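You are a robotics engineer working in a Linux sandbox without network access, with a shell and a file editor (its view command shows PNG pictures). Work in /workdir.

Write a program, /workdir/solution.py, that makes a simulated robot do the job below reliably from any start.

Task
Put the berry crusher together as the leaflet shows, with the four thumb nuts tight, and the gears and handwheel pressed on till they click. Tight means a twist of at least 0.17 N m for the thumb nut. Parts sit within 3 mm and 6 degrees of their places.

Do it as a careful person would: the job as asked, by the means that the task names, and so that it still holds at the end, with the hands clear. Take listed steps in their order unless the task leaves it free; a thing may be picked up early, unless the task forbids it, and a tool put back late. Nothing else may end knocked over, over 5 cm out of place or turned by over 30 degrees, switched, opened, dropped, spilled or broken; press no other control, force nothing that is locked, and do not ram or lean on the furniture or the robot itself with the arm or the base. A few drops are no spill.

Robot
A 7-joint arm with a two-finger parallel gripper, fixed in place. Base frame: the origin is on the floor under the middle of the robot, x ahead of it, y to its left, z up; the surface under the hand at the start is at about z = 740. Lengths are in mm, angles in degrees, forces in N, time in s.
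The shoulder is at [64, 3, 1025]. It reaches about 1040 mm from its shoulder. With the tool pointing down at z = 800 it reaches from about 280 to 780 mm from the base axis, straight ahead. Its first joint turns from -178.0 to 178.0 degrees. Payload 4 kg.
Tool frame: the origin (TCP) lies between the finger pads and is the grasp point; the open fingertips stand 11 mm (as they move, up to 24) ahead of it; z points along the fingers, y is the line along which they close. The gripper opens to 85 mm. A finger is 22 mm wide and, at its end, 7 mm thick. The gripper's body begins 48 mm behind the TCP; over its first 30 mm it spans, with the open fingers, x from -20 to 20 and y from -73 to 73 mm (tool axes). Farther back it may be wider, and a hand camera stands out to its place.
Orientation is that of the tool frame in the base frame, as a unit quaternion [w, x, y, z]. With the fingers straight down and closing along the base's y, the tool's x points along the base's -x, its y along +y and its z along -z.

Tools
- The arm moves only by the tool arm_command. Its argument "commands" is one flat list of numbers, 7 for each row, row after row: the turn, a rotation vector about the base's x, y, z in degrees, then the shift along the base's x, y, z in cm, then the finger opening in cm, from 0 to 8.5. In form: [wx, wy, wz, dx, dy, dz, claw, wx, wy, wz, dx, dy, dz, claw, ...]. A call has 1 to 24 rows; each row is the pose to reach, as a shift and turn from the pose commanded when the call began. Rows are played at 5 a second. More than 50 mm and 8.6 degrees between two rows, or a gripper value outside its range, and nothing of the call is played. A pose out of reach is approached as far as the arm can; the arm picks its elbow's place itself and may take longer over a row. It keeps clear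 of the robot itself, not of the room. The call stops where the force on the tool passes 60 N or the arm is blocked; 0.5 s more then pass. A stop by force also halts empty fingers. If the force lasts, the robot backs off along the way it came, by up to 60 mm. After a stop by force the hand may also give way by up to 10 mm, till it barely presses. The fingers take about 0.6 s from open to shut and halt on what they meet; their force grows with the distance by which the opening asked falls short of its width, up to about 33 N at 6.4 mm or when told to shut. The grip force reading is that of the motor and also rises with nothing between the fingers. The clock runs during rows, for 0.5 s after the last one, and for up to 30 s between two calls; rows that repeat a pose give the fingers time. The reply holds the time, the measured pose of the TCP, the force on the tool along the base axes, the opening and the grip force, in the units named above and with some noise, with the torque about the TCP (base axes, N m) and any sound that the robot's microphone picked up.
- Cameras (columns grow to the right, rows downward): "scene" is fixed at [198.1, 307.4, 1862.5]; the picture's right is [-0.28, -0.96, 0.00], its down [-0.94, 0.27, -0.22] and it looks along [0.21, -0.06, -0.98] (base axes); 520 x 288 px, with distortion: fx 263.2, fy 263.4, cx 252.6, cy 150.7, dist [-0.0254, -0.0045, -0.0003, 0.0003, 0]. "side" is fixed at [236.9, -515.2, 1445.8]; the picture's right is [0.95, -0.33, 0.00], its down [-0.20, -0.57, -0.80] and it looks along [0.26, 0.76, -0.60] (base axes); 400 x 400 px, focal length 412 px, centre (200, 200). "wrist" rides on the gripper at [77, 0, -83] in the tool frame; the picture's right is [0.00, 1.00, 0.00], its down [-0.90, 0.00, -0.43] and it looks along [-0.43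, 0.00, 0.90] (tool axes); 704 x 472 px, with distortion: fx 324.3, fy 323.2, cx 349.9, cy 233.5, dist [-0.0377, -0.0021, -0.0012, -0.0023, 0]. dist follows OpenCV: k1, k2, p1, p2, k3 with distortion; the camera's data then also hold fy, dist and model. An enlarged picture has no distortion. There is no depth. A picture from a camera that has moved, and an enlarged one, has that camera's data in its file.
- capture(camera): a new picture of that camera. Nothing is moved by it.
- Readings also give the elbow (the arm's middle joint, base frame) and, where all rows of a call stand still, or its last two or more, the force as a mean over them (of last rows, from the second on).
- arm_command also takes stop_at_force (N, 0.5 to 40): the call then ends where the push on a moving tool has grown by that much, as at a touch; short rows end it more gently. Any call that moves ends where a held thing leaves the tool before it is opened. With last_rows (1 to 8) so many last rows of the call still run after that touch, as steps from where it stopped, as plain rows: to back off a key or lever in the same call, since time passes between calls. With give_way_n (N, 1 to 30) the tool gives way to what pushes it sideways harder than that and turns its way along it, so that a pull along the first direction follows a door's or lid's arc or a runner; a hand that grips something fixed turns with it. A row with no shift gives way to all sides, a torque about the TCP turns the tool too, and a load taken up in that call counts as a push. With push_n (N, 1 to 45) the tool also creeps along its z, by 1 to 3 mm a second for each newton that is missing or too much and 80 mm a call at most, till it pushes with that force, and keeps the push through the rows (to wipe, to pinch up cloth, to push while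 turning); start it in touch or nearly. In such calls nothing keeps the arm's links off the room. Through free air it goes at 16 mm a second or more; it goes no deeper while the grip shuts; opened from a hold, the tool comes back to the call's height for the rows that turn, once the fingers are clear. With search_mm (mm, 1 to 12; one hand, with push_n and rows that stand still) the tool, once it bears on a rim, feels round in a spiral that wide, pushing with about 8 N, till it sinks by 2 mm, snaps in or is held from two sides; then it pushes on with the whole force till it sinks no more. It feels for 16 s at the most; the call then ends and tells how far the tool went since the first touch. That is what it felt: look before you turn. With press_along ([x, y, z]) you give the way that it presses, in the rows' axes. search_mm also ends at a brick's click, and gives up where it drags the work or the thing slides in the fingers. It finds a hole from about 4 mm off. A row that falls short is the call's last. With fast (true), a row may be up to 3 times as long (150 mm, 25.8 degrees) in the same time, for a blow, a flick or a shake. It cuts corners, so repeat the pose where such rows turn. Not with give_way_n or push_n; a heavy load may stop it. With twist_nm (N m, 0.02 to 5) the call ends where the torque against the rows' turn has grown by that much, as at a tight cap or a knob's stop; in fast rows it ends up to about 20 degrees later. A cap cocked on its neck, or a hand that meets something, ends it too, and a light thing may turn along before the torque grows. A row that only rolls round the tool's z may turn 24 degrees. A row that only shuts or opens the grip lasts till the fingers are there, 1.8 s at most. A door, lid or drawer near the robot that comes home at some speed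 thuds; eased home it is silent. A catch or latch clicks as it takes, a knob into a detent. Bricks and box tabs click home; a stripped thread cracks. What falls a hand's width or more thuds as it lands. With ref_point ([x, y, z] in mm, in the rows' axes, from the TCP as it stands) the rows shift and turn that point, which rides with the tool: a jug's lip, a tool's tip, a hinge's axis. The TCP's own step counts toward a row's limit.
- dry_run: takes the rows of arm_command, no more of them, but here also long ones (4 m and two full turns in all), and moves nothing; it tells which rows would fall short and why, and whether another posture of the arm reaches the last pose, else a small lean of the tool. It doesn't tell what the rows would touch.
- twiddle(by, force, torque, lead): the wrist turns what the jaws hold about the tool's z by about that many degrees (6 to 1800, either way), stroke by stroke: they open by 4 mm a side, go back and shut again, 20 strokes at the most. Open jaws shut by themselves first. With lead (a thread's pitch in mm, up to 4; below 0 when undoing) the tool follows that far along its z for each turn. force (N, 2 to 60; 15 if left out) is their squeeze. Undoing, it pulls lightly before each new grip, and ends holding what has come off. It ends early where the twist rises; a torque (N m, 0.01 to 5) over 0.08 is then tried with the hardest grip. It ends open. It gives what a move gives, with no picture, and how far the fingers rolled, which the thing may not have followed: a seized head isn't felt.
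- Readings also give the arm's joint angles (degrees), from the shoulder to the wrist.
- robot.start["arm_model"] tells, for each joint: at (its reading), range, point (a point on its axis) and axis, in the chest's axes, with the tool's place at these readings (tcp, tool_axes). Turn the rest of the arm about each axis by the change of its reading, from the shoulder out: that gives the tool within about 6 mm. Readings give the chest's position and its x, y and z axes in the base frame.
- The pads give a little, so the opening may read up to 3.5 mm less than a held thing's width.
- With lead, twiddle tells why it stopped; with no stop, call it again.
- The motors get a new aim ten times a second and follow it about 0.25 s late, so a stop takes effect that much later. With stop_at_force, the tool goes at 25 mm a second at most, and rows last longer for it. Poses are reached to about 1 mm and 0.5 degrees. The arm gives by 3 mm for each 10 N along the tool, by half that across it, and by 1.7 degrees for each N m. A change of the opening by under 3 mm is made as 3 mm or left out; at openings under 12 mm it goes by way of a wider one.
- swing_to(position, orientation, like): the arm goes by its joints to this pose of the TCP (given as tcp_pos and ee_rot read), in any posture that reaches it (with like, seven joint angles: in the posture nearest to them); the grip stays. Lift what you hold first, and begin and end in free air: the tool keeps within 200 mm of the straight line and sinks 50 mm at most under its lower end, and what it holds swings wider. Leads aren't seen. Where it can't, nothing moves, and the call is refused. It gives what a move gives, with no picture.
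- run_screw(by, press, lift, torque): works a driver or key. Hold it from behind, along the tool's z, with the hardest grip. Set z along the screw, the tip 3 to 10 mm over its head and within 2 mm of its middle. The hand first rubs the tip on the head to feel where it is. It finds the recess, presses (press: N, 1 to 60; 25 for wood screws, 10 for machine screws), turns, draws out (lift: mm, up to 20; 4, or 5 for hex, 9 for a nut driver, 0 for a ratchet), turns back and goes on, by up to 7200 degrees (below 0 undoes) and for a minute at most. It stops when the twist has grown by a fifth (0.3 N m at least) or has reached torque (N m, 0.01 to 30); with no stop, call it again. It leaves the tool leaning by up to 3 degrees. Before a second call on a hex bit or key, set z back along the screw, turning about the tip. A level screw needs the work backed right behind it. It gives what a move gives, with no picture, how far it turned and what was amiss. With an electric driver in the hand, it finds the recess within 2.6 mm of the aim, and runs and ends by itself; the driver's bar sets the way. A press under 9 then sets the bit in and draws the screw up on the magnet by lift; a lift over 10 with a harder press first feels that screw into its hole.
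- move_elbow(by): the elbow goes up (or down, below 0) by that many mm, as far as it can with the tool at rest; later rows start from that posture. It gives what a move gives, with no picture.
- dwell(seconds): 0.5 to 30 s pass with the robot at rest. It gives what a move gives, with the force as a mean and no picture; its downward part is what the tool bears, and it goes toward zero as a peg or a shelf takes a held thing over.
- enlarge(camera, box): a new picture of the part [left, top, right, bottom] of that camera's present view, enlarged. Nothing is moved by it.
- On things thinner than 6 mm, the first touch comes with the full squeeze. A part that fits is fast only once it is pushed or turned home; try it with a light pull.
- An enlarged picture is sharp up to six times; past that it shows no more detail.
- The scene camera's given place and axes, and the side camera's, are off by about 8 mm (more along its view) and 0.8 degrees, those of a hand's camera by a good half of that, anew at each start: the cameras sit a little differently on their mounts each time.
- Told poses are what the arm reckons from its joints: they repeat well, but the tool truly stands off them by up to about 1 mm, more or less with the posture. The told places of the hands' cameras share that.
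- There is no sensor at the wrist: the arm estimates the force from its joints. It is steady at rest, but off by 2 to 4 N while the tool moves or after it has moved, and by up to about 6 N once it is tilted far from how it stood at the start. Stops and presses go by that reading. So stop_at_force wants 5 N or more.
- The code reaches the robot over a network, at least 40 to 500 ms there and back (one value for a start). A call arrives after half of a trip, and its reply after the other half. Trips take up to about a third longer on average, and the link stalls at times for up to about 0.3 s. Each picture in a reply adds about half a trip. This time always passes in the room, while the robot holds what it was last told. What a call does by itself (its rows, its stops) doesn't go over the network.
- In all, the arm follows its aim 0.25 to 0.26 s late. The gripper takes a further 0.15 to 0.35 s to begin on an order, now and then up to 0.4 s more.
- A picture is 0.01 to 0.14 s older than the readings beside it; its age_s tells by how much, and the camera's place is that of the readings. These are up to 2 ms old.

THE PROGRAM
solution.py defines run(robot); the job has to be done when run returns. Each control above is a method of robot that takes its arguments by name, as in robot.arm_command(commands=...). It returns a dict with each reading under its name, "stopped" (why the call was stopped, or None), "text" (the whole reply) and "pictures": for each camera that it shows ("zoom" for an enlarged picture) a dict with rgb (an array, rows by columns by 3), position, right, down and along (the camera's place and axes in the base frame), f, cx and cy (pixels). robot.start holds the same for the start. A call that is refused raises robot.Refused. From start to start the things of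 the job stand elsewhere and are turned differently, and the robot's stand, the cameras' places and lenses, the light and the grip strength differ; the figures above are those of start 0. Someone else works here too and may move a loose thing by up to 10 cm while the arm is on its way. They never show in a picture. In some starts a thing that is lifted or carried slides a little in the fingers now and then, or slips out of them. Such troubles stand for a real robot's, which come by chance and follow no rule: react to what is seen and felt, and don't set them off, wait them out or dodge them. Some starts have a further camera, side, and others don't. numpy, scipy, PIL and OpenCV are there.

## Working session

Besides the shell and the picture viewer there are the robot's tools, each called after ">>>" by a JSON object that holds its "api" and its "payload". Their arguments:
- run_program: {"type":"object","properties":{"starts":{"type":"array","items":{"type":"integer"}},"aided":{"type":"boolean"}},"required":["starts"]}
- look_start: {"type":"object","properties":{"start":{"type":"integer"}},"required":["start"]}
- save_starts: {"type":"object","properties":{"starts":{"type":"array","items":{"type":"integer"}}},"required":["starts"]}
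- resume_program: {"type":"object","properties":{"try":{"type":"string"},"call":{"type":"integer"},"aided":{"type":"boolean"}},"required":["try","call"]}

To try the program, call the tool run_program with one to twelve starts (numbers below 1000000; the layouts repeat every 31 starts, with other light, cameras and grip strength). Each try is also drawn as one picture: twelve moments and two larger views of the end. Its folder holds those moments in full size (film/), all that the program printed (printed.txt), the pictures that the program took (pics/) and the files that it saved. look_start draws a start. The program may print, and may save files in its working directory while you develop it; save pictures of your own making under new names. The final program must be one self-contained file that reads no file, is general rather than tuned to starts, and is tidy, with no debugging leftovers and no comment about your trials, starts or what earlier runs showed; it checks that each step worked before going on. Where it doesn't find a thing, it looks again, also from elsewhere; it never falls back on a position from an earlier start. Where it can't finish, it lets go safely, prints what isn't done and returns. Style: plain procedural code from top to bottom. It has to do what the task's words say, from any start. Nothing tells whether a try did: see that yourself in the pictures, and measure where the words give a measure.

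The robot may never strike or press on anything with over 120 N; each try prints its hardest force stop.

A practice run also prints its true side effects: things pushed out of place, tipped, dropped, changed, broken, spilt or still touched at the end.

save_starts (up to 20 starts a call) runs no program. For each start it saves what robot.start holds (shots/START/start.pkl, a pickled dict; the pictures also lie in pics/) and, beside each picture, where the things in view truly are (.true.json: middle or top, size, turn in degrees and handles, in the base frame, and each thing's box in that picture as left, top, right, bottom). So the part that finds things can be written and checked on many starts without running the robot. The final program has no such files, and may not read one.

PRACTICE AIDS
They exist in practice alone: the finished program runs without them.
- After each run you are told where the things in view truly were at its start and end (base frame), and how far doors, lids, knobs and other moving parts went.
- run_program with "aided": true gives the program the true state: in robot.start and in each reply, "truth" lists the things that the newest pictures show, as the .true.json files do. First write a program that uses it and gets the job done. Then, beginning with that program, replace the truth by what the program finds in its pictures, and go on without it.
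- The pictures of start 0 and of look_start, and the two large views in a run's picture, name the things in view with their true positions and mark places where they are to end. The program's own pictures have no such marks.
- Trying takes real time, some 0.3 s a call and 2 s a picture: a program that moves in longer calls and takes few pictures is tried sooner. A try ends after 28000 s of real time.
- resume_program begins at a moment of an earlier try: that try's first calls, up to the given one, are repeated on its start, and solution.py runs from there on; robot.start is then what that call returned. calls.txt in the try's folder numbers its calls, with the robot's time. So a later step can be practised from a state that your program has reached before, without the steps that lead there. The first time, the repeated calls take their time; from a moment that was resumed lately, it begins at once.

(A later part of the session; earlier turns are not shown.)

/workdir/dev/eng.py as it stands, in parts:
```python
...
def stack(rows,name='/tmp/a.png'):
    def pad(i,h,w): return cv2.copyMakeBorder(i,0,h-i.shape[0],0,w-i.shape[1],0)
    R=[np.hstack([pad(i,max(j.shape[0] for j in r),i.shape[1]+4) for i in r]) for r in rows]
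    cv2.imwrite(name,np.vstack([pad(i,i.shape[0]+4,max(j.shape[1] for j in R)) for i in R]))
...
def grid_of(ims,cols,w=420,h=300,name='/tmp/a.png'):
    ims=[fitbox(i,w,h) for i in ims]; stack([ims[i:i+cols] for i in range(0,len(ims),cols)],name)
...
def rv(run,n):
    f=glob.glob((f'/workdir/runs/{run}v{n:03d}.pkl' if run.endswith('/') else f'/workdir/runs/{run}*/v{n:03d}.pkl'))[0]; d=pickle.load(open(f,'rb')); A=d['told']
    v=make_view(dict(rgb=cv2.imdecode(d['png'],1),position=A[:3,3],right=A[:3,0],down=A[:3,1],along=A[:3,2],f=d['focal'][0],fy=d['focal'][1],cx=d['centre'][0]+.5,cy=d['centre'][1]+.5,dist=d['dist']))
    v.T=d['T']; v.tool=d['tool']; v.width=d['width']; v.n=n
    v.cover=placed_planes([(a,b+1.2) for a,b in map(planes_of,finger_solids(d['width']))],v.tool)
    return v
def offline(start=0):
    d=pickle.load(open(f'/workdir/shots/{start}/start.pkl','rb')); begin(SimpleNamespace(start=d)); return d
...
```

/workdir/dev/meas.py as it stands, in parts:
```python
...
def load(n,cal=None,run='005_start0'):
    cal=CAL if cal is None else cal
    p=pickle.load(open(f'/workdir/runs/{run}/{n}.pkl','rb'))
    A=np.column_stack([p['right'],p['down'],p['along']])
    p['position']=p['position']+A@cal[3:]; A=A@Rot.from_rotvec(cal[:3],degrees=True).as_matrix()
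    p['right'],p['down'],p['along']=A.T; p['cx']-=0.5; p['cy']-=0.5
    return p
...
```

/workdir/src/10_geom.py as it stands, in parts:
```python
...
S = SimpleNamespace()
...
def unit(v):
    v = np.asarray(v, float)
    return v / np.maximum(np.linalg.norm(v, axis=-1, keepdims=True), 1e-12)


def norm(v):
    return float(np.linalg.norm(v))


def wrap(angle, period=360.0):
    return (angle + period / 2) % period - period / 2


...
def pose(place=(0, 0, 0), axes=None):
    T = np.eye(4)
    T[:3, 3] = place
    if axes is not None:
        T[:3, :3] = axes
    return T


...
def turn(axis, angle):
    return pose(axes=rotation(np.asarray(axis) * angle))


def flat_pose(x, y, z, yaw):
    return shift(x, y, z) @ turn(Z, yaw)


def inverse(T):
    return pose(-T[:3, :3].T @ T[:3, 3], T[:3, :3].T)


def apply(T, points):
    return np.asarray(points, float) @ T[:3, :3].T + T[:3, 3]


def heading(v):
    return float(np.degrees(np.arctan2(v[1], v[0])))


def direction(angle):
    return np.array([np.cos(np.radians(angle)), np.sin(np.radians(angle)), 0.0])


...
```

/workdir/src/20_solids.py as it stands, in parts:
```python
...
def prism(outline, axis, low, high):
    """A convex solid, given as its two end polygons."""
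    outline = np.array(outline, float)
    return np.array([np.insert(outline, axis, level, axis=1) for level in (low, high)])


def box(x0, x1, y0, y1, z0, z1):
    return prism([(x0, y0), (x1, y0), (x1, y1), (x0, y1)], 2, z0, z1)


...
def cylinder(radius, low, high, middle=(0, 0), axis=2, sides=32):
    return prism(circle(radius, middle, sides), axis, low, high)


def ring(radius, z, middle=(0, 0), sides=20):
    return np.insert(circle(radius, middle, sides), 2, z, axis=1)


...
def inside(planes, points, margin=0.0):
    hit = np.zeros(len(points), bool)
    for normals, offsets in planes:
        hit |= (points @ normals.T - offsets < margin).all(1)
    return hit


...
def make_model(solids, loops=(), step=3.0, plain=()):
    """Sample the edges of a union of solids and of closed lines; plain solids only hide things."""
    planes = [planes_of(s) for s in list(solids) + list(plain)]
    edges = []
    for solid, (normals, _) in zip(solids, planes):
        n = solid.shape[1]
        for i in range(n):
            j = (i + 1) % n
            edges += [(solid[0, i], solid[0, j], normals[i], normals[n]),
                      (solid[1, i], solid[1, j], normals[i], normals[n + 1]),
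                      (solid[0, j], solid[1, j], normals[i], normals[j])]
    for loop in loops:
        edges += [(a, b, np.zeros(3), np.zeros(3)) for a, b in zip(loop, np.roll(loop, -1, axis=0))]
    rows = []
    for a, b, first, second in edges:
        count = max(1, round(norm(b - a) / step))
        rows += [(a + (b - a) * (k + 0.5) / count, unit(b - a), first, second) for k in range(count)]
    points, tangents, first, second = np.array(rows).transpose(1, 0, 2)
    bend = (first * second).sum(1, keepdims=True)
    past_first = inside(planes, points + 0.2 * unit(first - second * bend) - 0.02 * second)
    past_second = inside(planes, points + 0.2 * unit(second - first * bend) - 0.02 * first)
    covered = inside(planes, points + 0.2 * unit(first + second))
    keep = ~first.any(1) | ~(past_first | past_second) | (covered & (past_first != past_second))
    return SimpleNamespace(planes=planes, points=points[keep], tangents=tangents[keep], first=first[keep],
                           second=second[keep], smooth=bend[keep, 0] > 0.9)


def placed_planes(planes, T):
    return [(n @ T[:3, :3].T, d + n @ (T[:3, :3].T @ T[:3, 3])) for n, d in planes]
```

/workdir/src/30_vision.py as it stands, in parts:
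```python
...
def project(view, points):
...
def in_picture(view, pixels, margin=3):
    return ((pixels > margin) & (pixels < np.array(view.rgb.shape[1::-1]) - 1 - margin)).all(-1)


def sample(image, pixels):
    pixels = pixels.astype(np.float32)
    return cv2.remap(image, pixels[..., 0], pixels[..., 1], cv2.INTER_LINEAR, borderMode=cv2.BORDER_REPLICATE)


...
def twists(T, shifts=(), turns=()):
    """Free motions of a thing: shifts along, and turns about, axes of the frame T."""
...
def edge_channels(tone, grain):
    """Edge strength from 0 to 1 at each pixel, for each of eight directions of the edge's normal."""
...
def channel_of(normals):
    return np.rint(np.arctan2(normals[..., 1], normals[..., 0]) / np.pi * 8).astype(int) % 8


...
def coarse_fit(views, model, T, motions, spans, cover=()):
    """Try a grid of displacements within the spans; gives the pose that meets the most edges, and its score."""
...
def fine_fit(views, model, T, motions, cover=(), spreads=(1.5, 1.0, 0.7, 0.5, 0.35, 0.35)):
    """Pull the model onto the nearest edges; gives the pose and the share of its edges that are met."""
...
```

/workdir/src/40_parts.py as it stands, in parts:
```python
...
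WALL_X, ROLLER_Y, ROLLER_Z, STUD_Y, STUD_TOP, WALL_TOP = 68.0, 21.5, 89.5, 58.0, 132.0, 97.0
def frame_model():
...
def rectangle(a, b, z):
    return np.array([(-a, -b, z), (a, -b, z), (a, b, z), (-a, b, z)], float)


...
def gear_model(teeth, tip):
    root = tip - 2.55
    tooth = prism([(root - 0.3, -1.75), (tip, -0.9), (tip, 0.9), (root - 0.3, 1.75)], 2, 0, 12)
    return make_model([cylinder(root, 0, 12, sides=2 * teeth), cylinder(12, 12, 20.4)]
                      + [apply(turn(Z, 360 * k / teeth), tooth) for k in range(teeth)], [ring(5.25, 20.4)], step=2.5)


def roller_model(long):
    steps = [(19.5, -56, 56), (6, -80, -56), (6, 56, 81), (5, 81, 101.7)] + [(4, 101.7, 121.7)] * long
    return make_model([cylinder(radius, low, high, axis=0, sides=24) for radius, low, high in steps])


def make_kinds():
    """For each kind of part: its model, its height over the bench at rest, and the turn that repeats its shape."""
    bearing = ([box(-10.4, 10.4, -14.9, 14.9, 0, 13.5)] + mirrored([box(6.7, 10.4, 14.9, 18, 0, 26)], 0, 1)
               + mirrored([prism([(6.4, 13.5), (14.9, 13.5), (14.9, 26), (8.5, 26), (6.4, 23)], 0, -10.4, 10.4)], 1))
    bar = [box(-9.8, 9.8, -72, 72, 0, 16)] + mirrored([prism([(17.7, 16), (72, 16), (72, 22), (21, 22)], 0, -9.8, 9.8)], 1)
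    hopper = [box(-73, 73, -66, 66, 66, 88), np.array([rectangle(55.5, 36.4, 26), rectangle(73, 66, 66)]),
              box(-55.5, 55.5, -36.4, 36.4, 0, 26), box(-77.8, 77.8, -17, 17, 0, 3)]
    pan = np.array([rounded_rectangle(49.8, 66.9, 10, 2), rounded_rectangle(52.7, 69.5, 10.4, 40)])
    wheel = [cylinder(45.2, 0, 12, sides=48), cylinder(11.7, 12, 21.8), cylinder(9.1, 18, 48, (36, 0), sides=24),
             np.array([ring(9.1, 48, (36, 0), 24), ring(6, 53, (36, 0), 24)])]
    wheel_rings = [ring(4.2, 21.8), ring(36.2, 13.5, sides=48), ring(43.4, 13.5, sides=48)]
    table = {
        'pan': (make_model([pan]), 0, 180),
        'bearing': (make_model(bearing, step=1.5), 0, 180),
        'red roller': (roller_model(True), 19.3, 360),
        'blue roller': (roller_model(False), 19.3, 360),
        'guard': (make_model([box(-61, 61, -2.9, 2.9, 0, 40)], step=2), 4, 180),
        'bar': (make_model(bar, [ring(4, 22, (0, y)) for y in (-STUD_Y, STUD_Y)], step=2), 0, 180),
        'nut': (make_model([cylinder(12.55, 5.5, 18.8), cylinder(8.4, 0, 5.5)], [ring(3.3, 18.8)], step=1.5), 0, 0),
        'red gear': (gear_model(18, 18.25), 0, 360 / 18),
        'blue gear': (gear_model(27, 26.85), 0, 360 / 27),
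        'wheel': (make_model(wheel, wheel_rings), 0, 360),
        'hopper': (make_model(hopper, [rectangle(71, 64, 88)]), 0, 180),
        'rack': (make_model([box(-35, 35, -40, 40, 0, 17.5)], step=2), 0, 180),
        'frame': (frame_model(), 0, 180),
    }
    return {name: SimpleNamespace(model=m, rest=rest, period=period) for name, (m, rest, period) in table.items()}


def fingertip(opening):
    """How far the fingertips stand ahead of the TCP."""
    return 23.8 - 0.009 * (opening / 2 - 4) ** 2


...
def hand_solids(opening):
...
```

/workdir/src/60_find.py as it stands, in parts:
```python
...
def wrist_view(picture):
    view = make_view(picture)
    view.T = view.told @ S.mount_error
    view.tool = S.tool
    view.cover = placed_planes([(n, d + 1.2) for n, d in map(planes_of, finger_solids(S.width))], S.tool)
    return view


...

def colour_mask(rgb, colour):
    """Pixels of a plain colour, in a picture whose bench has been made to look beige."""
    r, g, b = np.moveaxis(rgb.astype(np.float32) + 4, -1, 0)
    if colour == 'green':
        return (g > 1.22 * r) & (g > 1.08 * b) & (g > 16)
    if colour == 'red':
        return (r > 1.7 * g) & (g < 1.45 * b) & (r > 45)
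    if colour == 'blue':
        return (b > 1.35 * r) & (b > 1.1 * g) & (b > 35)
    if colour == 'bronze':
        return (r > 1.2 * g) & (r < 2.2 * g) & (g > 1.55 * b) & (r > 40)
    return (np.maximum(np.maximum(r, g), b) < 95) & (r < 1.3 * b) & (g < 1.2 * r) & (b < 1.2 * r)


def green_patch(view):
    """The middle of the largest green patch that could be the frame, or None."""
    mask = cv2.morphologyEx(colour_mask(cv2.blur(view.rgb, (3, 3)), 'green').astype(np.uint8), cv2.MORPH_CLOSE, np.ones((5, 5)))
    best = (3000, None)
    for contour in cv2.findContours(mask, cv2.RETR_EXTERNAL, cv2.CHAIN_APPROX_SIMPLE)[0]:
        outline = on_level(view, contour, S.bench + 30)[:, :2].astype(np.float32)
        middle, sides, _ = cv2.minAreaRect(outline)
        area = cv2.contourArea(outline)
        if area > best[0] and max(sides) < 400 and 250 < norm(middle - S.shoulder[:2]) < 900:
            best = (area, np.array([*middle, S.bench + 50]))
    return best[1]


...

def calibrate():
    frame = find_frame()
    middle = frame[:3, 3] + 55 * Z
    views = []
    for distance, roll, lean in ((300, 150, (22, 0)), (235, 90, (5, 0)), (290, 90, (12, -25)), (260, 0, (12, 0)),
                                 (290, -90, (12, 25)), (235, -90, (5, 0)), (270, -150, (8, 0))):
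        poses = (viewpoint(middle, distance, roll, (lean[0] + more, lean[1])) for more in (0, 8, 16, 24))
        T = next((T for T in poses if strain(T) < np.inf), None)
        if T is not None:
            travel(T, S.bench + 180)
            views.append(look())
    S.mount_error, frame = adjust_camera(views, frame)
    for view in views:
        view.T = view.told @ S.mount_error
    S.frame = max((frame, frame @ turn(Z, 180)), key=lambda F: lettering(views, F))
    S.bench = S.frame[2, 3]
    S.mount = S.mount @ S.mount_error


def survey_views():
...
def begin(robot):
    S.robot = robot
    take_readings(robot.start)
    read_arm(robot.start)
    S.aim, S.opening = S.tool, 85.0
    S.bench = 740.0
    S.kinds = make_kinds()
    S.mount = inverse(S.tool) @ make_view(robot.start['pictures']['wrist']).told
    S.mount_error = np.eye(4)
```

View /tmp/a.png

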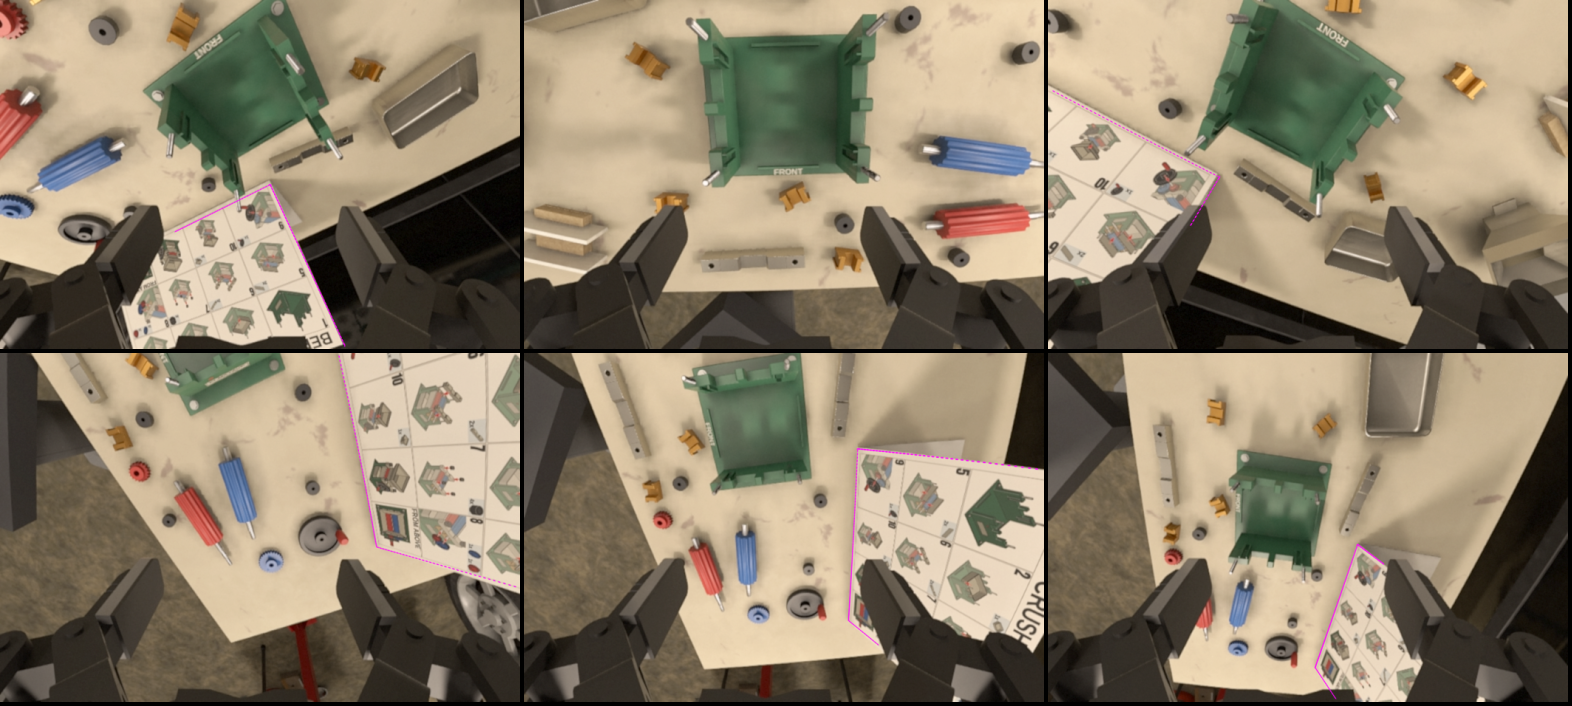

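```bash
cd /workdir; python3 - <<'EOF'
import re
p='src/40_parts.py'; s=open(p).read()
a=s.index("    table = {"); b=s.index("def fingertip")
s=s[:a]+'''    leaflet = prism([(0, 0), (168, 258), (168, 0)], 0, -210, 210)
    # name: model, number, height at rest, turn that repeats its shape, level of its plainest outline, colour
    table = {
        'frame': (frame_model(), 0, 0, 180, 5, 'green'),
        'leaflet': (make_model([], [leaflet[[0, 1, 1, 0], [0, 0, 1, 1]]], 8, [leaflet]), 1, 0, 360, 0, 'paper'),
        'red roller': (roller_model(True), 1, 19.3, 360, 0, 'red'),
        'blue roller': (roller_model(False), 1, 19.3, 360, 0, 'blue'),
        'wheel': (make_model(wheel, wheel_rings), 1, 0, 360, 12, 'black'),
        'hopper': (make_model(hopper, [rectangle(71, 64, 88)]), 1, 0, 180, 88, None),
        'pan': (make_model([pan]), 1, 0, 180, 40, None),
        'guard': (make_model([box(-61, 61, -2.9, 2.9, 0, 40)], step=2), 2, 4, 180, 40, 'paper'),
        'bar': (make_model(bar, [ring(4, 22, (0, y)) for y in (-STUD_Y, STUD_Y)], step=2), 2, 0, 180, 22, None),
        'blue gear': (gear_model(27, 26.85), 1, 0, 360 / 27, 12, 'blue'),
        'red gear': (gear_model(18, 18.25), 1, 0, 360 / 18, 12, 'red'),
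        'bearing': (make_model(bearing, step=1.5), 4, 0, 180, 26, 'bronze'),
        'nut': (make_model(nut, [ring(3.3, 18.8)], step=1.5), 4, 0, 0, 18.8, 'black'),
        'rack': (make_model([box(-35, 35, -40, 40, 0, 17.5)], step=2), 0, 0, 180, 17.5, None),
    }
    fields = ('model', 'number', 'rest', 'period', 'level', 'colour')
    return {name: SimpleNamespace(name=name, **dict(zip(fields, row))) for name, row in table.items()}


'''+s[b:]
s=s.replace("    wheel_rings =","    nut = [cylinder(12.55, 5.5, 18.8), cylinder(8.4, 0, 5.5)]\n    wheel_rings =")
s=s.replace('''    """For each kind of part: its model, its height over the bench at rest, and the turn that repeats its shape."""\n''','''    """The kinds of things on the bench, the most distinctive first."""\n''')
open(p,'w').write(s)
p='src/20_solids.py'; s=open(p).read()
s=s.replace("    return SimpleNamespace(planes=planes, points=points[keep], tangents=tangents[keep], first=first[keep],\n                           second=second[keep], smooth=bend[keep, 0] > 0.9)",
"    return SimpleNamespace(solids=list(solids) + list(plain), planes=planes, points=points[keep],\n                           tangents=tangents[keep], first=first[keep], second=second[keep], smooth=bend[keep, 0] > 0.9)")
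open(p,'w').write(s)
p='src/60_find.py'; s=open(p).read()
a=s.index("def colour_mask"); b=s.index("def green_patch")
s=s[:a]+'''def colour_mask(view, colour):
    """Pixels of a plain colour, once the light's tint and strength are taken out."""
    r, g, b = np.moveaxis((view.tone + 3) / S.tint, -1, 0)
    beige = (abs(r / g - 1.09) < 0.06) & (abs(b / g - 0.8) < 0.05) & (g > 70)
    light = np.median(g[beige]) if beige.mean() > 0.02 else 150
    tests = {'green': lambda: (g > 1.22 * r) & (g > 1.08 * b) & (g > 16),
             'red': lambda: (r > 1.7 * g) & (g < 1.45 * b) & (r > 0.3 * light),
             'blue': lambda: (b > 1.35 * r) & (b > 1.1 * g) & (b > 0.23 * light),
             'bronze': lambda: (r > 1.2 * g) & (r < 2.2 * g) & (g > 1.55 * b) & (r > 0.27 * light),
             'black': lambda: (g < 0.66 * light) & (r < 1.3 * b) & (g < 1.2 * r) & (b < 1.2 * r),
             'paper': lambda: (g > 0.8 * light) & (b > 0.85 * g) & (b < g) & (r < 1.15 * g),
             'beige': lambda: beige}
    return tests[colour]().astype(np.uint8)


'''+s[b:]
s=s.replace("cv2.morphologyEx(colour_mask(cv2.blur(view.rgb, (3, 3)), 'green').astype(np.uint8), cv2.MORPH_CLOSE","cv2.morphologyEx(colour_mask(view, 'green'), cv2.MORPH_CLOSE")
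s=s.replace("    S.mount = S.mount @ S.mount_error\n","    S.mount = S.mount @ S.mount_error\n    S.tint = bench_tint(views)\n")
s=s.replace("def calibrate():",'''def bench_tint(views):
    """How the light tints things, told by the beige bench round the frame."""
    places = np.array([S.frame[:3, 3] + radius * direction(a) for radius in (150, 180, 210) for a in range(0, 360, 3)])
    pixels = [project(view, places) for view in views]
    colours = np.vstack([sample(view.tone, p[None])[0, in_picture(view, p)] + 3 for view, p in zip(views, pixels)])
    colours = colours[colours[:, 1] > np.median(colours[:, 1]) * 0.8]
    return (np.median(colours / colours[:, 1:2], axis=0) / (1.09, 1, 0.8)).astype(np.float32)


def calibrate():''')
s=s.replace("    S.bench = 740.0\n","    S.bench = 740.0\n    S.tint = np.ones(3, np.float32)\n")
s=s.replace("    view.tool = S.tool\n","    view.tool, view.width = S.tool, S.width\n")
open(p,'w').write(s)
EOF
cat > src/65_detect.py <<'EOF'
# ---------------------------------------------------------------- finding the loose parts

CELL = 2.0


def open_pixels(view):
    """Pixels that the hand does not hide."""
    mask = np.ones(view.rgb.shape[:2], np.uint8)
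    for solid in hand_solids(view.width)[:8]:
        corners = project(view, apply(view.tool, solid.reshape(-1, 3)))
        cv2.fillConvexPoly(mask, cv2.convexHull(corners[corners[:, 0] > -9000].astype(np.int32)), 0)
    return cv2.erode(mask, np.ones((9, 9)))


def level_maps(views, places, colour):
    """What the views agree on at a level grid of places: edge strength by direction, and the share of a colour."""
    total, weights = np.zeros((9, *places.shape[:2]), np.float32), 0.01
    for view in views:
        pixels = project(view, places)
        steepness = unit(view.T[:3, 3] - places)[..., 2] ** 8
        weight = (in_picture(view, pixels, 6) * sample(open_pixels(view), pixels) * steepness).astype(np.float32)
        total[:8] += weight * np.array(edge_channels(sample(view.tone, pixels), view.grain))
        total[8] += weight * (sample(colour_mask(view, colour), pixels) if colour else 1)
        weights = weights + weight
    return total / weights


def gathered(maps, layers, offsets):
    """For every cell, the mean of the given layers at the given offsets (mm) from it."""
    cells = np.rint(offsets[:, :2] / CELL).astype(int)
    total = np.zeros(maps.shape[1:], np.float32)
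    rows, columns = total.shape
    for layer, (u, v) in zip(layers, cells):
        if abs(u) < columns and abs(v) < rows:
            total[max(0, -v):rows - max(0, v), max(0, -u):columns - max(0, u)] += \
                maps[layer, max(0, v):rows + min(0, v), max(0, u):columns + min(0, u)]
    return total / len(cells)


def thinned(items, count):
    return items[np.linspace(0, len(items) - 1, min(count, len(items))).astype(int)]


def colour_points(kind):
    """Points of a thing, on the level of its outline, that should show its colour."""
    corners = np.vstack([s.reshape(-1, 3) for s in kind.model.solids])
    x, y = np.meshgrid(*[np.linspace(low, high, 23) for low, high in zip(corners.min(0)[:2], corners.max(0)[:2])])
    points = np.column_stack([x.ravel(), y.ravel(), np.full(x.size, max(kind.level - 1.5, 1.5))])
    return thinned(points[inside(kind.model.planes, points, -1)], 41)


def candidates(kind, views, middle, reach, count):
    """The likeliest poses of a kind of thing at rest on the bench, within reach of a middle."""
    model = kind.model
    outline = thinned(np.flatnonzero((abs(model.points[:, 2] - kind.level) < 0.1) & (abs(model.tangents[:, 2]) < 0.1)), 71)
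    size = np.linalg.norm(model.points[outline, :2], axis=1).max()
    steps = np.arange(-reach - size, reach + size, CELL)
    places = np.stack(np.broadcast_arrays(middle[0] + steps, middle[1] + steps[:, None], S.bench + kind.rest + kind.level), -1)
    maps = level_maps(views, places, kind.colour)
    yaws = np.linspace(0, kind.period, int(kind.period * min(size, 100) / 220) + 1, endpoint=False)
    best, best_yaw, patch = np.zeros(maps.shape[1:]), np.zeros(maps.shape[1:]), colour_points(kind)
    for yaw in yaws if kind.name != 'wheel' else [0]:
        R = turn(Z, yaw)
        score = gathered(maps, channel_of(apply(R, np.cross(model.tangents[outline], Z))), apply(R, model.points[outline]))
        if kind.colour:
            score *= gathered(maps, [8] * len(patch), apply(R, patch))
        best_yaw[score > best] = yaw
        best = np.maximum(best, score)
    best *= np.linalg.norm(places[..., :2] - middle[:2], axis=2) < reach
    peaks = np.argwhere((best == ndimage.maximum_filter(best, 11)) & (best > 0.02))
    poses = (flat_pose(*places[v, u, :2], S.bench + kind.rest, best_yaw[v, u])
             for v, u in sorted(peaks, key=lambda peak: -best[tuple(peak)]))
    return [T for T, _ in zip((T for T in poses if not overlaps(kind, T)), range(count))]


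def overlaps(kind, T):
    """Whether a thing in this pose would be inside one of the known things."""
    points = apply(T, thinned(kind.model.points, 60))
    return any(inside(thing.kind.model.planes, apply(inverse(thing.T), points), -0.5).mean() > 0.15
               or norm(thing.T[:2, 3] - T[:2, 3]) < 0.6 * abs(thing.kind.model.points[:, :2]).max(0).min() + 5
               for thing in S.things if norm(thing.T[:2, 3] - T[:2, 3]) < 400)


def cover_for(T, but=None):
    """The solids of the known things near a pose."""
    return [plane for thing in S.things if thing is not but and norm(thing.T[:2, 3] - T[:2, 3]) < 260
            for plane in placed_planes(thing.kind.model.planes, thing.T)]


def colour_share(kind, views, T):
    shares = []
    for view in views:
        pixels = project(view, apply(T, colour_points(kind)))[None]
        seen = (in_picture(view, pixels) * sample(open_pixels(view), pixels)) > 0
        shares += list(sample(colour_mask(view, kind.colour), pixels)[seen]) if kind.colour else [1]
    return np.mean(shares) if shares else 0.0


def rest_motions(kind, T):
    return twists(pose(T[:3, 3]), (X, Y), (Z,) if kind.period else ())


def confirm(kind, views, T):
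    """Fit a candidate to the views that see it best; gives its pose and a score from 0 to 1."""
    def sight(view):
        pixels = project(view, apply(T, thinned(kind.model.points, 30)))[None]
        return np.mean(in_picture(view, pixels) * sample(open_pixels(view), pixels)) * unit(view.T[:3, 3] - T[:3, 3])[2]
    views = sorted(views, key=sight)[-3:]
    size = abs(kind.model.points[:, :2]).max()
    spins = range(0, 360, 20) if kind.name == 'wheel' else (0, 180) if 'roller' in kind.name else (0,)
    spans = (30, 30, 5) if kind.name == 'leaflet' else (5, 5, 10 if kind.name == 'wheel' else 300 / size)
    motions = rest_motions(kind, T)
    T = max((coarse_fit(views, kind.model, T @ turn(Z, spin), motions, spans[:len(motions)]) for spin in spins),
            key=lambda fit: fit[1])[0]
    T, met = fine_fit(views, kind.model, T, rest_motions(kind, T), spreads=(3, 2, 1.5, 1, 1))
    return T, met * min(1, 0.2 + 1.3 * colour_share(kind, views, T))


def detect(kind, views, middle, reach, number):
    """Add up to so many things of a kind to the known things; gives them."""
    fits = [confirm(kind, views, T) for T in candidates(kind, views, middle, reach, number + 3)]
    found = []
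    for T, score in sorted(fits, key=lambda fit: -fit[1]):
        log(kind.name, apply(inverse(S.frame), T[:3, 3]).round(), round(heading(T[:3, 0])), round(score, 2), overlaps(kind, T))
        if score > 0.4 and len(found) < number and not overlaps(kind, T):
            found.append(SimpleNamespace(kind=kind, T=T, seated=False))
            S.things.append(found[-1])
    return found


EOF
cat > dev/d3.py <<'EOF'
exec(open('dev/eng.py').read())
offline(0)
NM={'juice pan':'pan','bronze bearing':'bearing','splash guard':'guard','clamp bar':'bar','thumb nut':'nut'}
rec=[]
def log(*a): rec.append(a)
for k in map(int,sys.argv[1:]):
    st=pickle.load(open(f'runs/007_start{k}/state.pkl','rb')); S.frame=F=st['frame']; S.bench=F[2,3]
    V=[rv(f'007_start{k}/',n) for n in st['survey']]
    S.tint=bench_tint([rv(f'007_start{k}/',n) for n in range(3,10)])
    S.things=[SimpleNamespace(kind=S.kinds['frame'],T=F)]
    truth=json.load(open(f'shots/{k}/pics/000_scene.true.json'))['things']
    t=time.time(); out=[]
    for kind in S.kinds.values():
        if not kind.number: continue
        rec.clear(); f=detect(kind,V,F[:3,3],620,kind.number)
        tr=[x for x in truth if NM.get(x['name'],x['name'])==kind.name]
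        err=[]
        for th in f:
            c=apply(th.T,np.array([{'red roller':21,'blue roller':11}.get(kind.name,0),0,0.]))
            if tr:
                x=min(tr,key=lambda x:norm(c[:2]-x['centre'][:2])); dy=wrap(heading(th.T[:3,0])-x['yaw']+(90 if 'roller' in kind.name else 0),kind.period) if kind.period else 0
                err.append((norm(c[:2]-x['centre'][:2]),abs(dy)))
        sc=[r[3] for r in rec if not r[4]]
        out.append(f"{kind.name[:6]} {min(sc[:kind.number]+[9]):.2f}/{(sc[kind.number:]+[0])[0]:.2f}"+(f" MISS" if len(f)<kind.number else '')+(f" ERR{np.max(err,0)}" if err and (np.max(err,0)>(3,4)).any() else '')+(str(rec[0][1][:2])+str(int(wrap(rec[0][2]-heading(F[:3,0])))) if kind.name in('leaflet','wheel') and rec else ''))
    print(k,round(time.time()-t),' | '.join(out),flush=True)
    pickle.dump([(t.kind.name,t.T) for t in S.things],open(f'/tmp/things{k}.pkl','wb'))
EOF
export OMP_NUM_THREADS=1; python3 dev/d3.py 0 1 & python3 dev/d3.py 6 3; wait
```

```text
0 31 leafle 0.82/0.35[245. 169.]-13 | red ro 0.79/0.13 | blue r 0.77/0.13 | wheel 0.77/0.33[340.  52.]-179 | hopper 0.72/0.41 | pan 0.81/0.25 | guard 0.79/0.47 | bar 0.77/0.39 | blue g 0.42/0.00 | red ge 0.51/0.00 | bearin 0.61/0.35 | nut 0.90/0.35
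6 31 leafle 0.67/0.40[297. 161.]-6 | red ro 0.72/0.13 | blue r 0.71/0.20 | wheel 0.78/0.34[346.  62.]171 | hopper 0.72/0.27 | pan 0.70/0.54 | guard 0.73/0.50 | bar 0.83/0.34 | blue g 0.42/0.00 | red ge 0.54/0.13 | bearin 0.57/0.20 | nut 0.89/0.36
1 31 leafle 0.88/0.66[343. 172.]0 | red ro 0.77/0.13 | blue r 0.80/0.12 | wheel 0.34/0.28 MISS[-283. -486.]-171 | hopper 0.72/0.36 | pan 0.71/0.42 ERR[3.44 0.6 ] | guard 0.79/0.25 | bar 0.74/0.37 | blue g 0.41/0.00 | red ge 0.47/0.26 | bearin 0.62/0.11 | nut 0.89/0.46
3 32 leafle 0.84/0.57[266. 161.]-2 | red ro 0.74/0.13 | blue r 0.84/0.16 | wheel 0.75/0.33[402.  46.]88 | hopper 0.84/0.26 | pan 0.82/0.31 | guard 0.76/0.54 | bar 0.82/0.35 | blue g 0.44/0.00 | red ge 0.59/0.00 | bearin 0.72/0.33 | nut 0.38/0.32 MISS
```

```bash
cd /workdir; cat > dev/d4.py <<'EOF'
exec(open('dev/eng.py').read())
offline(0)
ims=[]
for k,n in ((3,13),(3,14),(1,12),(1,13),(6,13),(4,14)):
    st=pickle.load(open(f'runs/007_start{k}/state.pkl','rb')); S.frame=F=st['frame']; S.bench=F[2,3]
    S.tint=bench_tint([rv(f'007_start{k}/',n) for n in range(3,10)]); print(S.tint)
    v=rv(f'007_start{k}/',n); im=np.ascontiguousarray(v.rgb[:,:,::-1]); o=im.copy()
    for c,col in dict(black=(255,0,255),paper=(255,255,0),beige=(0,90,90),red=(0,0,255),blue=(255,0,0),bronze=(0,200,255)).items(): o[colour_mask(v,c)>0]=col
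    ims+= [im,o]
grid_of(ims,4,420,300)
EOF
python3 dev/d4.py
```

```text
[1.05 1.   0.98]
[1.05 1.   0.98]
[0.99 1.   0.98]
[0.99 1.   0.98]
[0.92 1.   1.04]
[0.93 1.   1.04]
```

View /tmp/a.png

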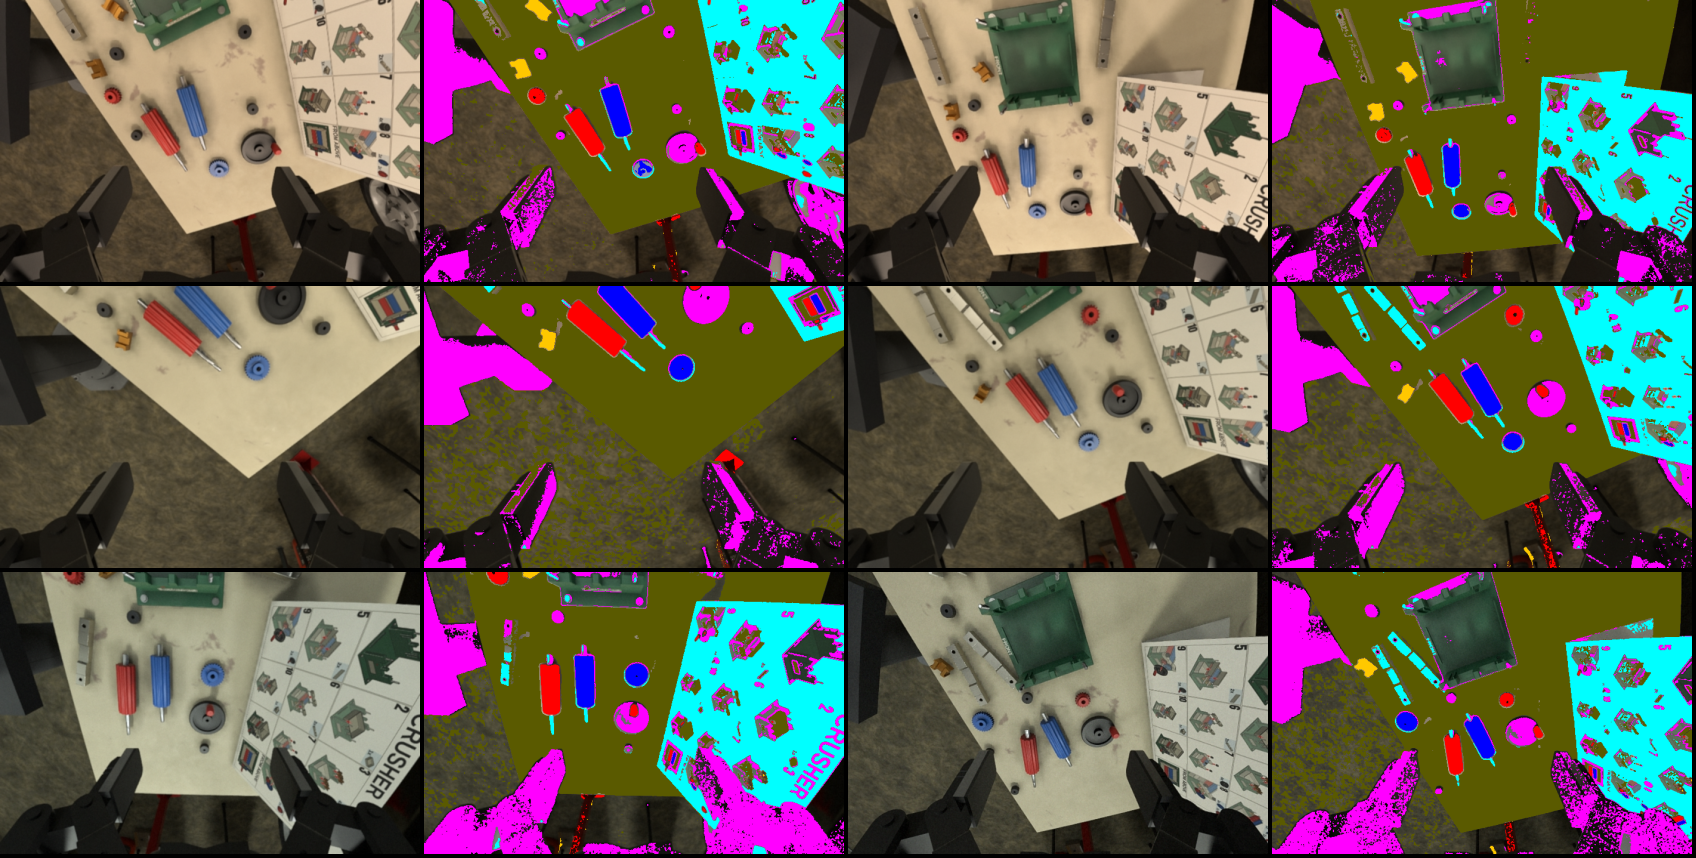

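```bash
cd /workdir; python3 - <<'EOF'
p='src/60_find.py'; s=open(p).read()
s=s.replace("(g < 0.66 * light) & (r < 1.3 * b) & (g < 1.2 * r) & (b < 1.2 * r)","(g < 0.7 * light) & (b > 0.84 * g) & (r < 1.25 * g) & (g < 1.12 * r) & (b < 1.2 * r)")
s=s.replace("'beige': lambda: beige}","'beige': lambda: beige & (g > 0.6 * light)}")
s=s.replace("np.median(g[beige]) if","np.percentile(g[beige], 70) if")
open(p,'w').write(s)
p='src/65_detect.py'; s=open(p).read()
s=s.replace('''    """What the views agree on at a level grid of places: edge strength by direction, and the share of a colour."""
    total, weights = np.zeros((9,''','''    """What the views agree on at a level grid of places: edges in eight directions, a colour, and bare bench."""
    total, weights = np.zeros((10,''')
s=s.replace("        weights = weights + weight\n","        total[9] += weight * sample(colour_mask(view, 'beige'), pixels)\n        weights = weights + weight\n")
s=s.replace("    best *= np.linalg.norm(places","    best *= np.minimum(3 * ndimage.uniform_filter(maps[9], int((2 * size + 40) / CELL)), 1)\n    best *= np.linalg.norm(places")
s=s.replace("    return T, met * min(","    return T, met * (1.5 if 'gear' in kind.name else 1) * min(")
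open(p,'w').write(s)
EOF
export OMP_NUM_THREADS=1; python3 dev/d3.py 1 2 4 5 7 12 & python3 dev/d3.py 3 8 9 10 6 0; wait
```

```text
3 33 leafle 0.82/0.00[275. 160.]-2 | red ro 0.74/0.13 | blue r 0.84/0.16 | wheel 0.75/0.14[402.  46.]88 | hopper 0.84/0.26 | pan 0.82/0.31 | guard 0.76/0.54 | bar 0.82/0.35 | blue g 0.66/0.00 | red ge 0.88/0.00 | bearin 0.72/0.33 | nut 0.41/0.24 ERR[359.1   0. ]
1 34 leafle 0.88/0.66[343. 172.]0 | red ro 0.77/0.13 | blue r 0.80/0.12 | wheel 0.21/0.19 MISS[-184.  143.]26 | hopper 0.72/0.36 | pan 0.71/0.42 ERR[3.44 0.6 ] | guard 0.79/0.25 | bar 0.74/0.37 | blue g 0.61/0.00 | red ge 0.70/0.16 | bearin 0.62/0.11 | nut 0.89/0.34
8 32 leafle 0.90/0.45[316. 169.]-5 | red ro 0.81/0.19 | blue r 0.84/0.21 | wheel 0.79/0.23[400.  69.]54 | hopper 0.71/0.33 | pan 0.84/0.51 ERR[4.22 0.3 ] | guard 0.78/0.62 | bar 0.80/0.41 | blue g 0.69/0.00 | red ge 0.80/0.00 | bearin 0.71/0.08 | nut 0.91/0.35
2 32 leafle 0.85/0.00[346. 155.]5 | red ro 0.86/0.12 | blue r 0.81/0.21 | wheel 0.78/0.24[425.  65.]-86 | hopper 0.79/0.31 | pan 0.74/0.47 | guard 0.81/0.62 | bar 0.86/0.41 | blue g 0.68/0.00 | red ge 0.84/0.00 | bearin 0.71/0.38 | nut 0.90/0.31
9 33 leafle 0.80/0.54[258. 163.]-4 | red ro 0.77/0.14 | blue r 0.81/0.17 | wheel 0.77/0.18[411.   4.]-160 | hopper 0.77/0.35 | pan 0.76/0.00 | guard 0.78/0.45 | bar 0.87/0.38 | blue g 9.00/0.00 MISS | red ge 9.00/0.00 MISS | bearin 0.64/0.29 | nut 0.91/0.31
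4 33 leafle 0.81/0.00[309. 185.]-3 | red ro 0.86/0.16 | blue r 0.78/0.21 | wheel 0.78/0.32[273.  50.]96 | hopper 0.79/0.32 | pan 0.80/0.50 | guard 0.81/0.55 | bar 0.86/0.50 | blue g 0.73/0.00 | red ge 0.80/0.00 | bearin 0.74/0.55 | nut 0.76/0.27
10 33 leafle 0.88/0.50[298. 198.]-12 | red ro 0.72/0.11 | blue r 0.78/0.15 | wheel 0.75/0.26[246.  66.]169 | hopper 0.67/0.25 | pan 0.74/0.35 ERR[4.66 0.68] | guard 0.68/0.38 | bar 0.73/0.47 | blue g 0.65/0.00 | red ge 0.66/0.00 | bearin 0.70/0.29 | nut 0.87/0.32
5 33 leafle 0.81/0.54[228. 139.]-5 | red ro 0.75/0.10 | blue r 0.83/0.16 | wheel 0.16/0.14 MISS[241.  -2.]-53 | hopper 0.76/0.32 | pan 0.65/0.38 | guard 0.75/0.46 | bar 0.78/0.21 | blue g 0.57/0.00 | red ge 0.71/0.00 | bearin 0.62/0.38 | nut 0.93/0.42
6 32 leafle 0.67/0.00[297. 161.]-6 | red ro 0.72/0.13 | blue r 0.71/0.20 | wheel 0.78/0.23[346.  62.]171 | hopper 0.72/0.27 | pan 0.70/0.55 | guard 0.73/0.50 | bar 0.83/0.34 | blue g 0.63/0.00 | red ge 0.81/0.00 | bearin 0.57/0.20 | nut 0.89/0.33
7 32 leafle 0.85/0.00[222. 148.]3 | red ro 0.76/0.10 | blue r 0.84/0.19 | wheel 0.83/0.19[333.  58.]172 | hopper 0.74/0.32 | pan 0.73/0.51 | guard 0.82/0.44 | bar 0.83/0.43 | blue g 0.69/0.00 | red ge 0.80/0.15 | bearin 0.70/0.42 | nut 0.88/0.45
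0 34 leafle 0.77/0.00[245. 169.]-13 | red ro 0.79/0.13 | blue r 0.77/0.13 | wheel 0.78/0.17[340.  52.]-179 | hopper 0.72/0.41 | pan 0.81/0.25 | guard 0.79/0.46 | bar 0.77/0.39 | blue g 0.63/0.00 | red ge 0.77/0.00 | bearin 0.61/0.35 | nut 0.90/0.27
12 33 leafle 0.83/0.00[351. 179.]-5 | red ro 0.78/0.09 | blue r 0.77/0.16 | wheel 0.76/0.14[390.  33.]173 | hopper 0.74/0.29 | pan 0.69/0.43 | guard 0.74/0.52 | bar 0.80/0.25 | blue g 0.63/0.00 | red ge 0.69/0.00 | bearin 0.60/0.36 | nut 0.88/0.39
```

```bash
cd /workdir; python3 - <<'EOF'
p='src/65_detect.py'; s=open(p).read()
a=s.index("def overlaps"); b=s.index("def cover_for")
s=s[:a]+'''def footprint(kind, T):
    return cv2.convexHull(apply(T, np.vstack([s.reshape(-1, 3) for s in kind.model.solids]))[:, :2].astype(np.float32))


def overlaps(kind, T):
    """Whether a thing in this pose would stand where one of the known things stands."""
    own = footprint(kind, T)
    others = [footprint(thing.kind, thing.T) for thing in S.things if thing.kind.name != 'rack']
    return any(cv2.intersectConvexConvex(own, other)[0] > 0.25 * min(cv2.contourArea(own), cv2.contourArea(other))
               for other in others)


'''+s[b:]
open(p,'w').write(s)
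EOF
export OMP_NUM_THREADS=1; python3 dev/d3.py 1 5  & python3 dev/d3.py 3 9; wait
```

```text
1 31 leafle 0.88/0.00[343. 172.]0 | red ro 0.77/0.13 | blue r 0.80/0.12 | wheel 0.80/0.21[335.  68.]-173 | hopper 0.72/0.36 | pan 0.71/0.26 ERR[3.44 0.6 ] | guard 0.79/0.51 | bar 0.74/0.38 | blue g 0.61/0.00 | red ge 0.70/0.00 | bearin 0.62/0.11 | nut 0.89/0.35
3 32 leafle 0.82/0.00[275. 160.]-2 | red ro 0.74/0.13 | blue r 0.84/0.16 | wheel 0.75/0.14[402.  46.]88 | hopper 0.84/0.26 | pan 0.82/0.34 | guard 0.76/0.46 | bar 0.82/0.36 | blue g 0.66/0.00 | red ge 0.88/0.00 | bearin 0.72/0.06 | nut 0.89/0.42
5 32 leafle 0.81/0.00[228. 139.]-5 | red ro 0.75/0.10 | blue r 0.83/0.16 | wheel 0.80/0.16[261.  46.]174 | hopper 0.76/0.32 | pan 0.65/0.29 | guard 0.75/0.51 | bar 0.78/0.21 | blue g 0.57/0.00 | red ge 0.71/0.00 | bearin 0.62/0.09 | nut 0.93/0.38
9 32 leafle 0.80/0.54[258. 163.]-4 | red ro 0.77/0.14 | blue r 0.81/0.20 | wheel 0.77/0.18[411.   4.]-160 | hopper 0.77/0.35 | pan 0.76/0.00 | guard 0.78/0.57 | bar 0.87/0.32 | blue g 0.60/0.00 | red ge 0.76/0.00 | bearin 0.64/0.07 | nut 0.91/0.31
```

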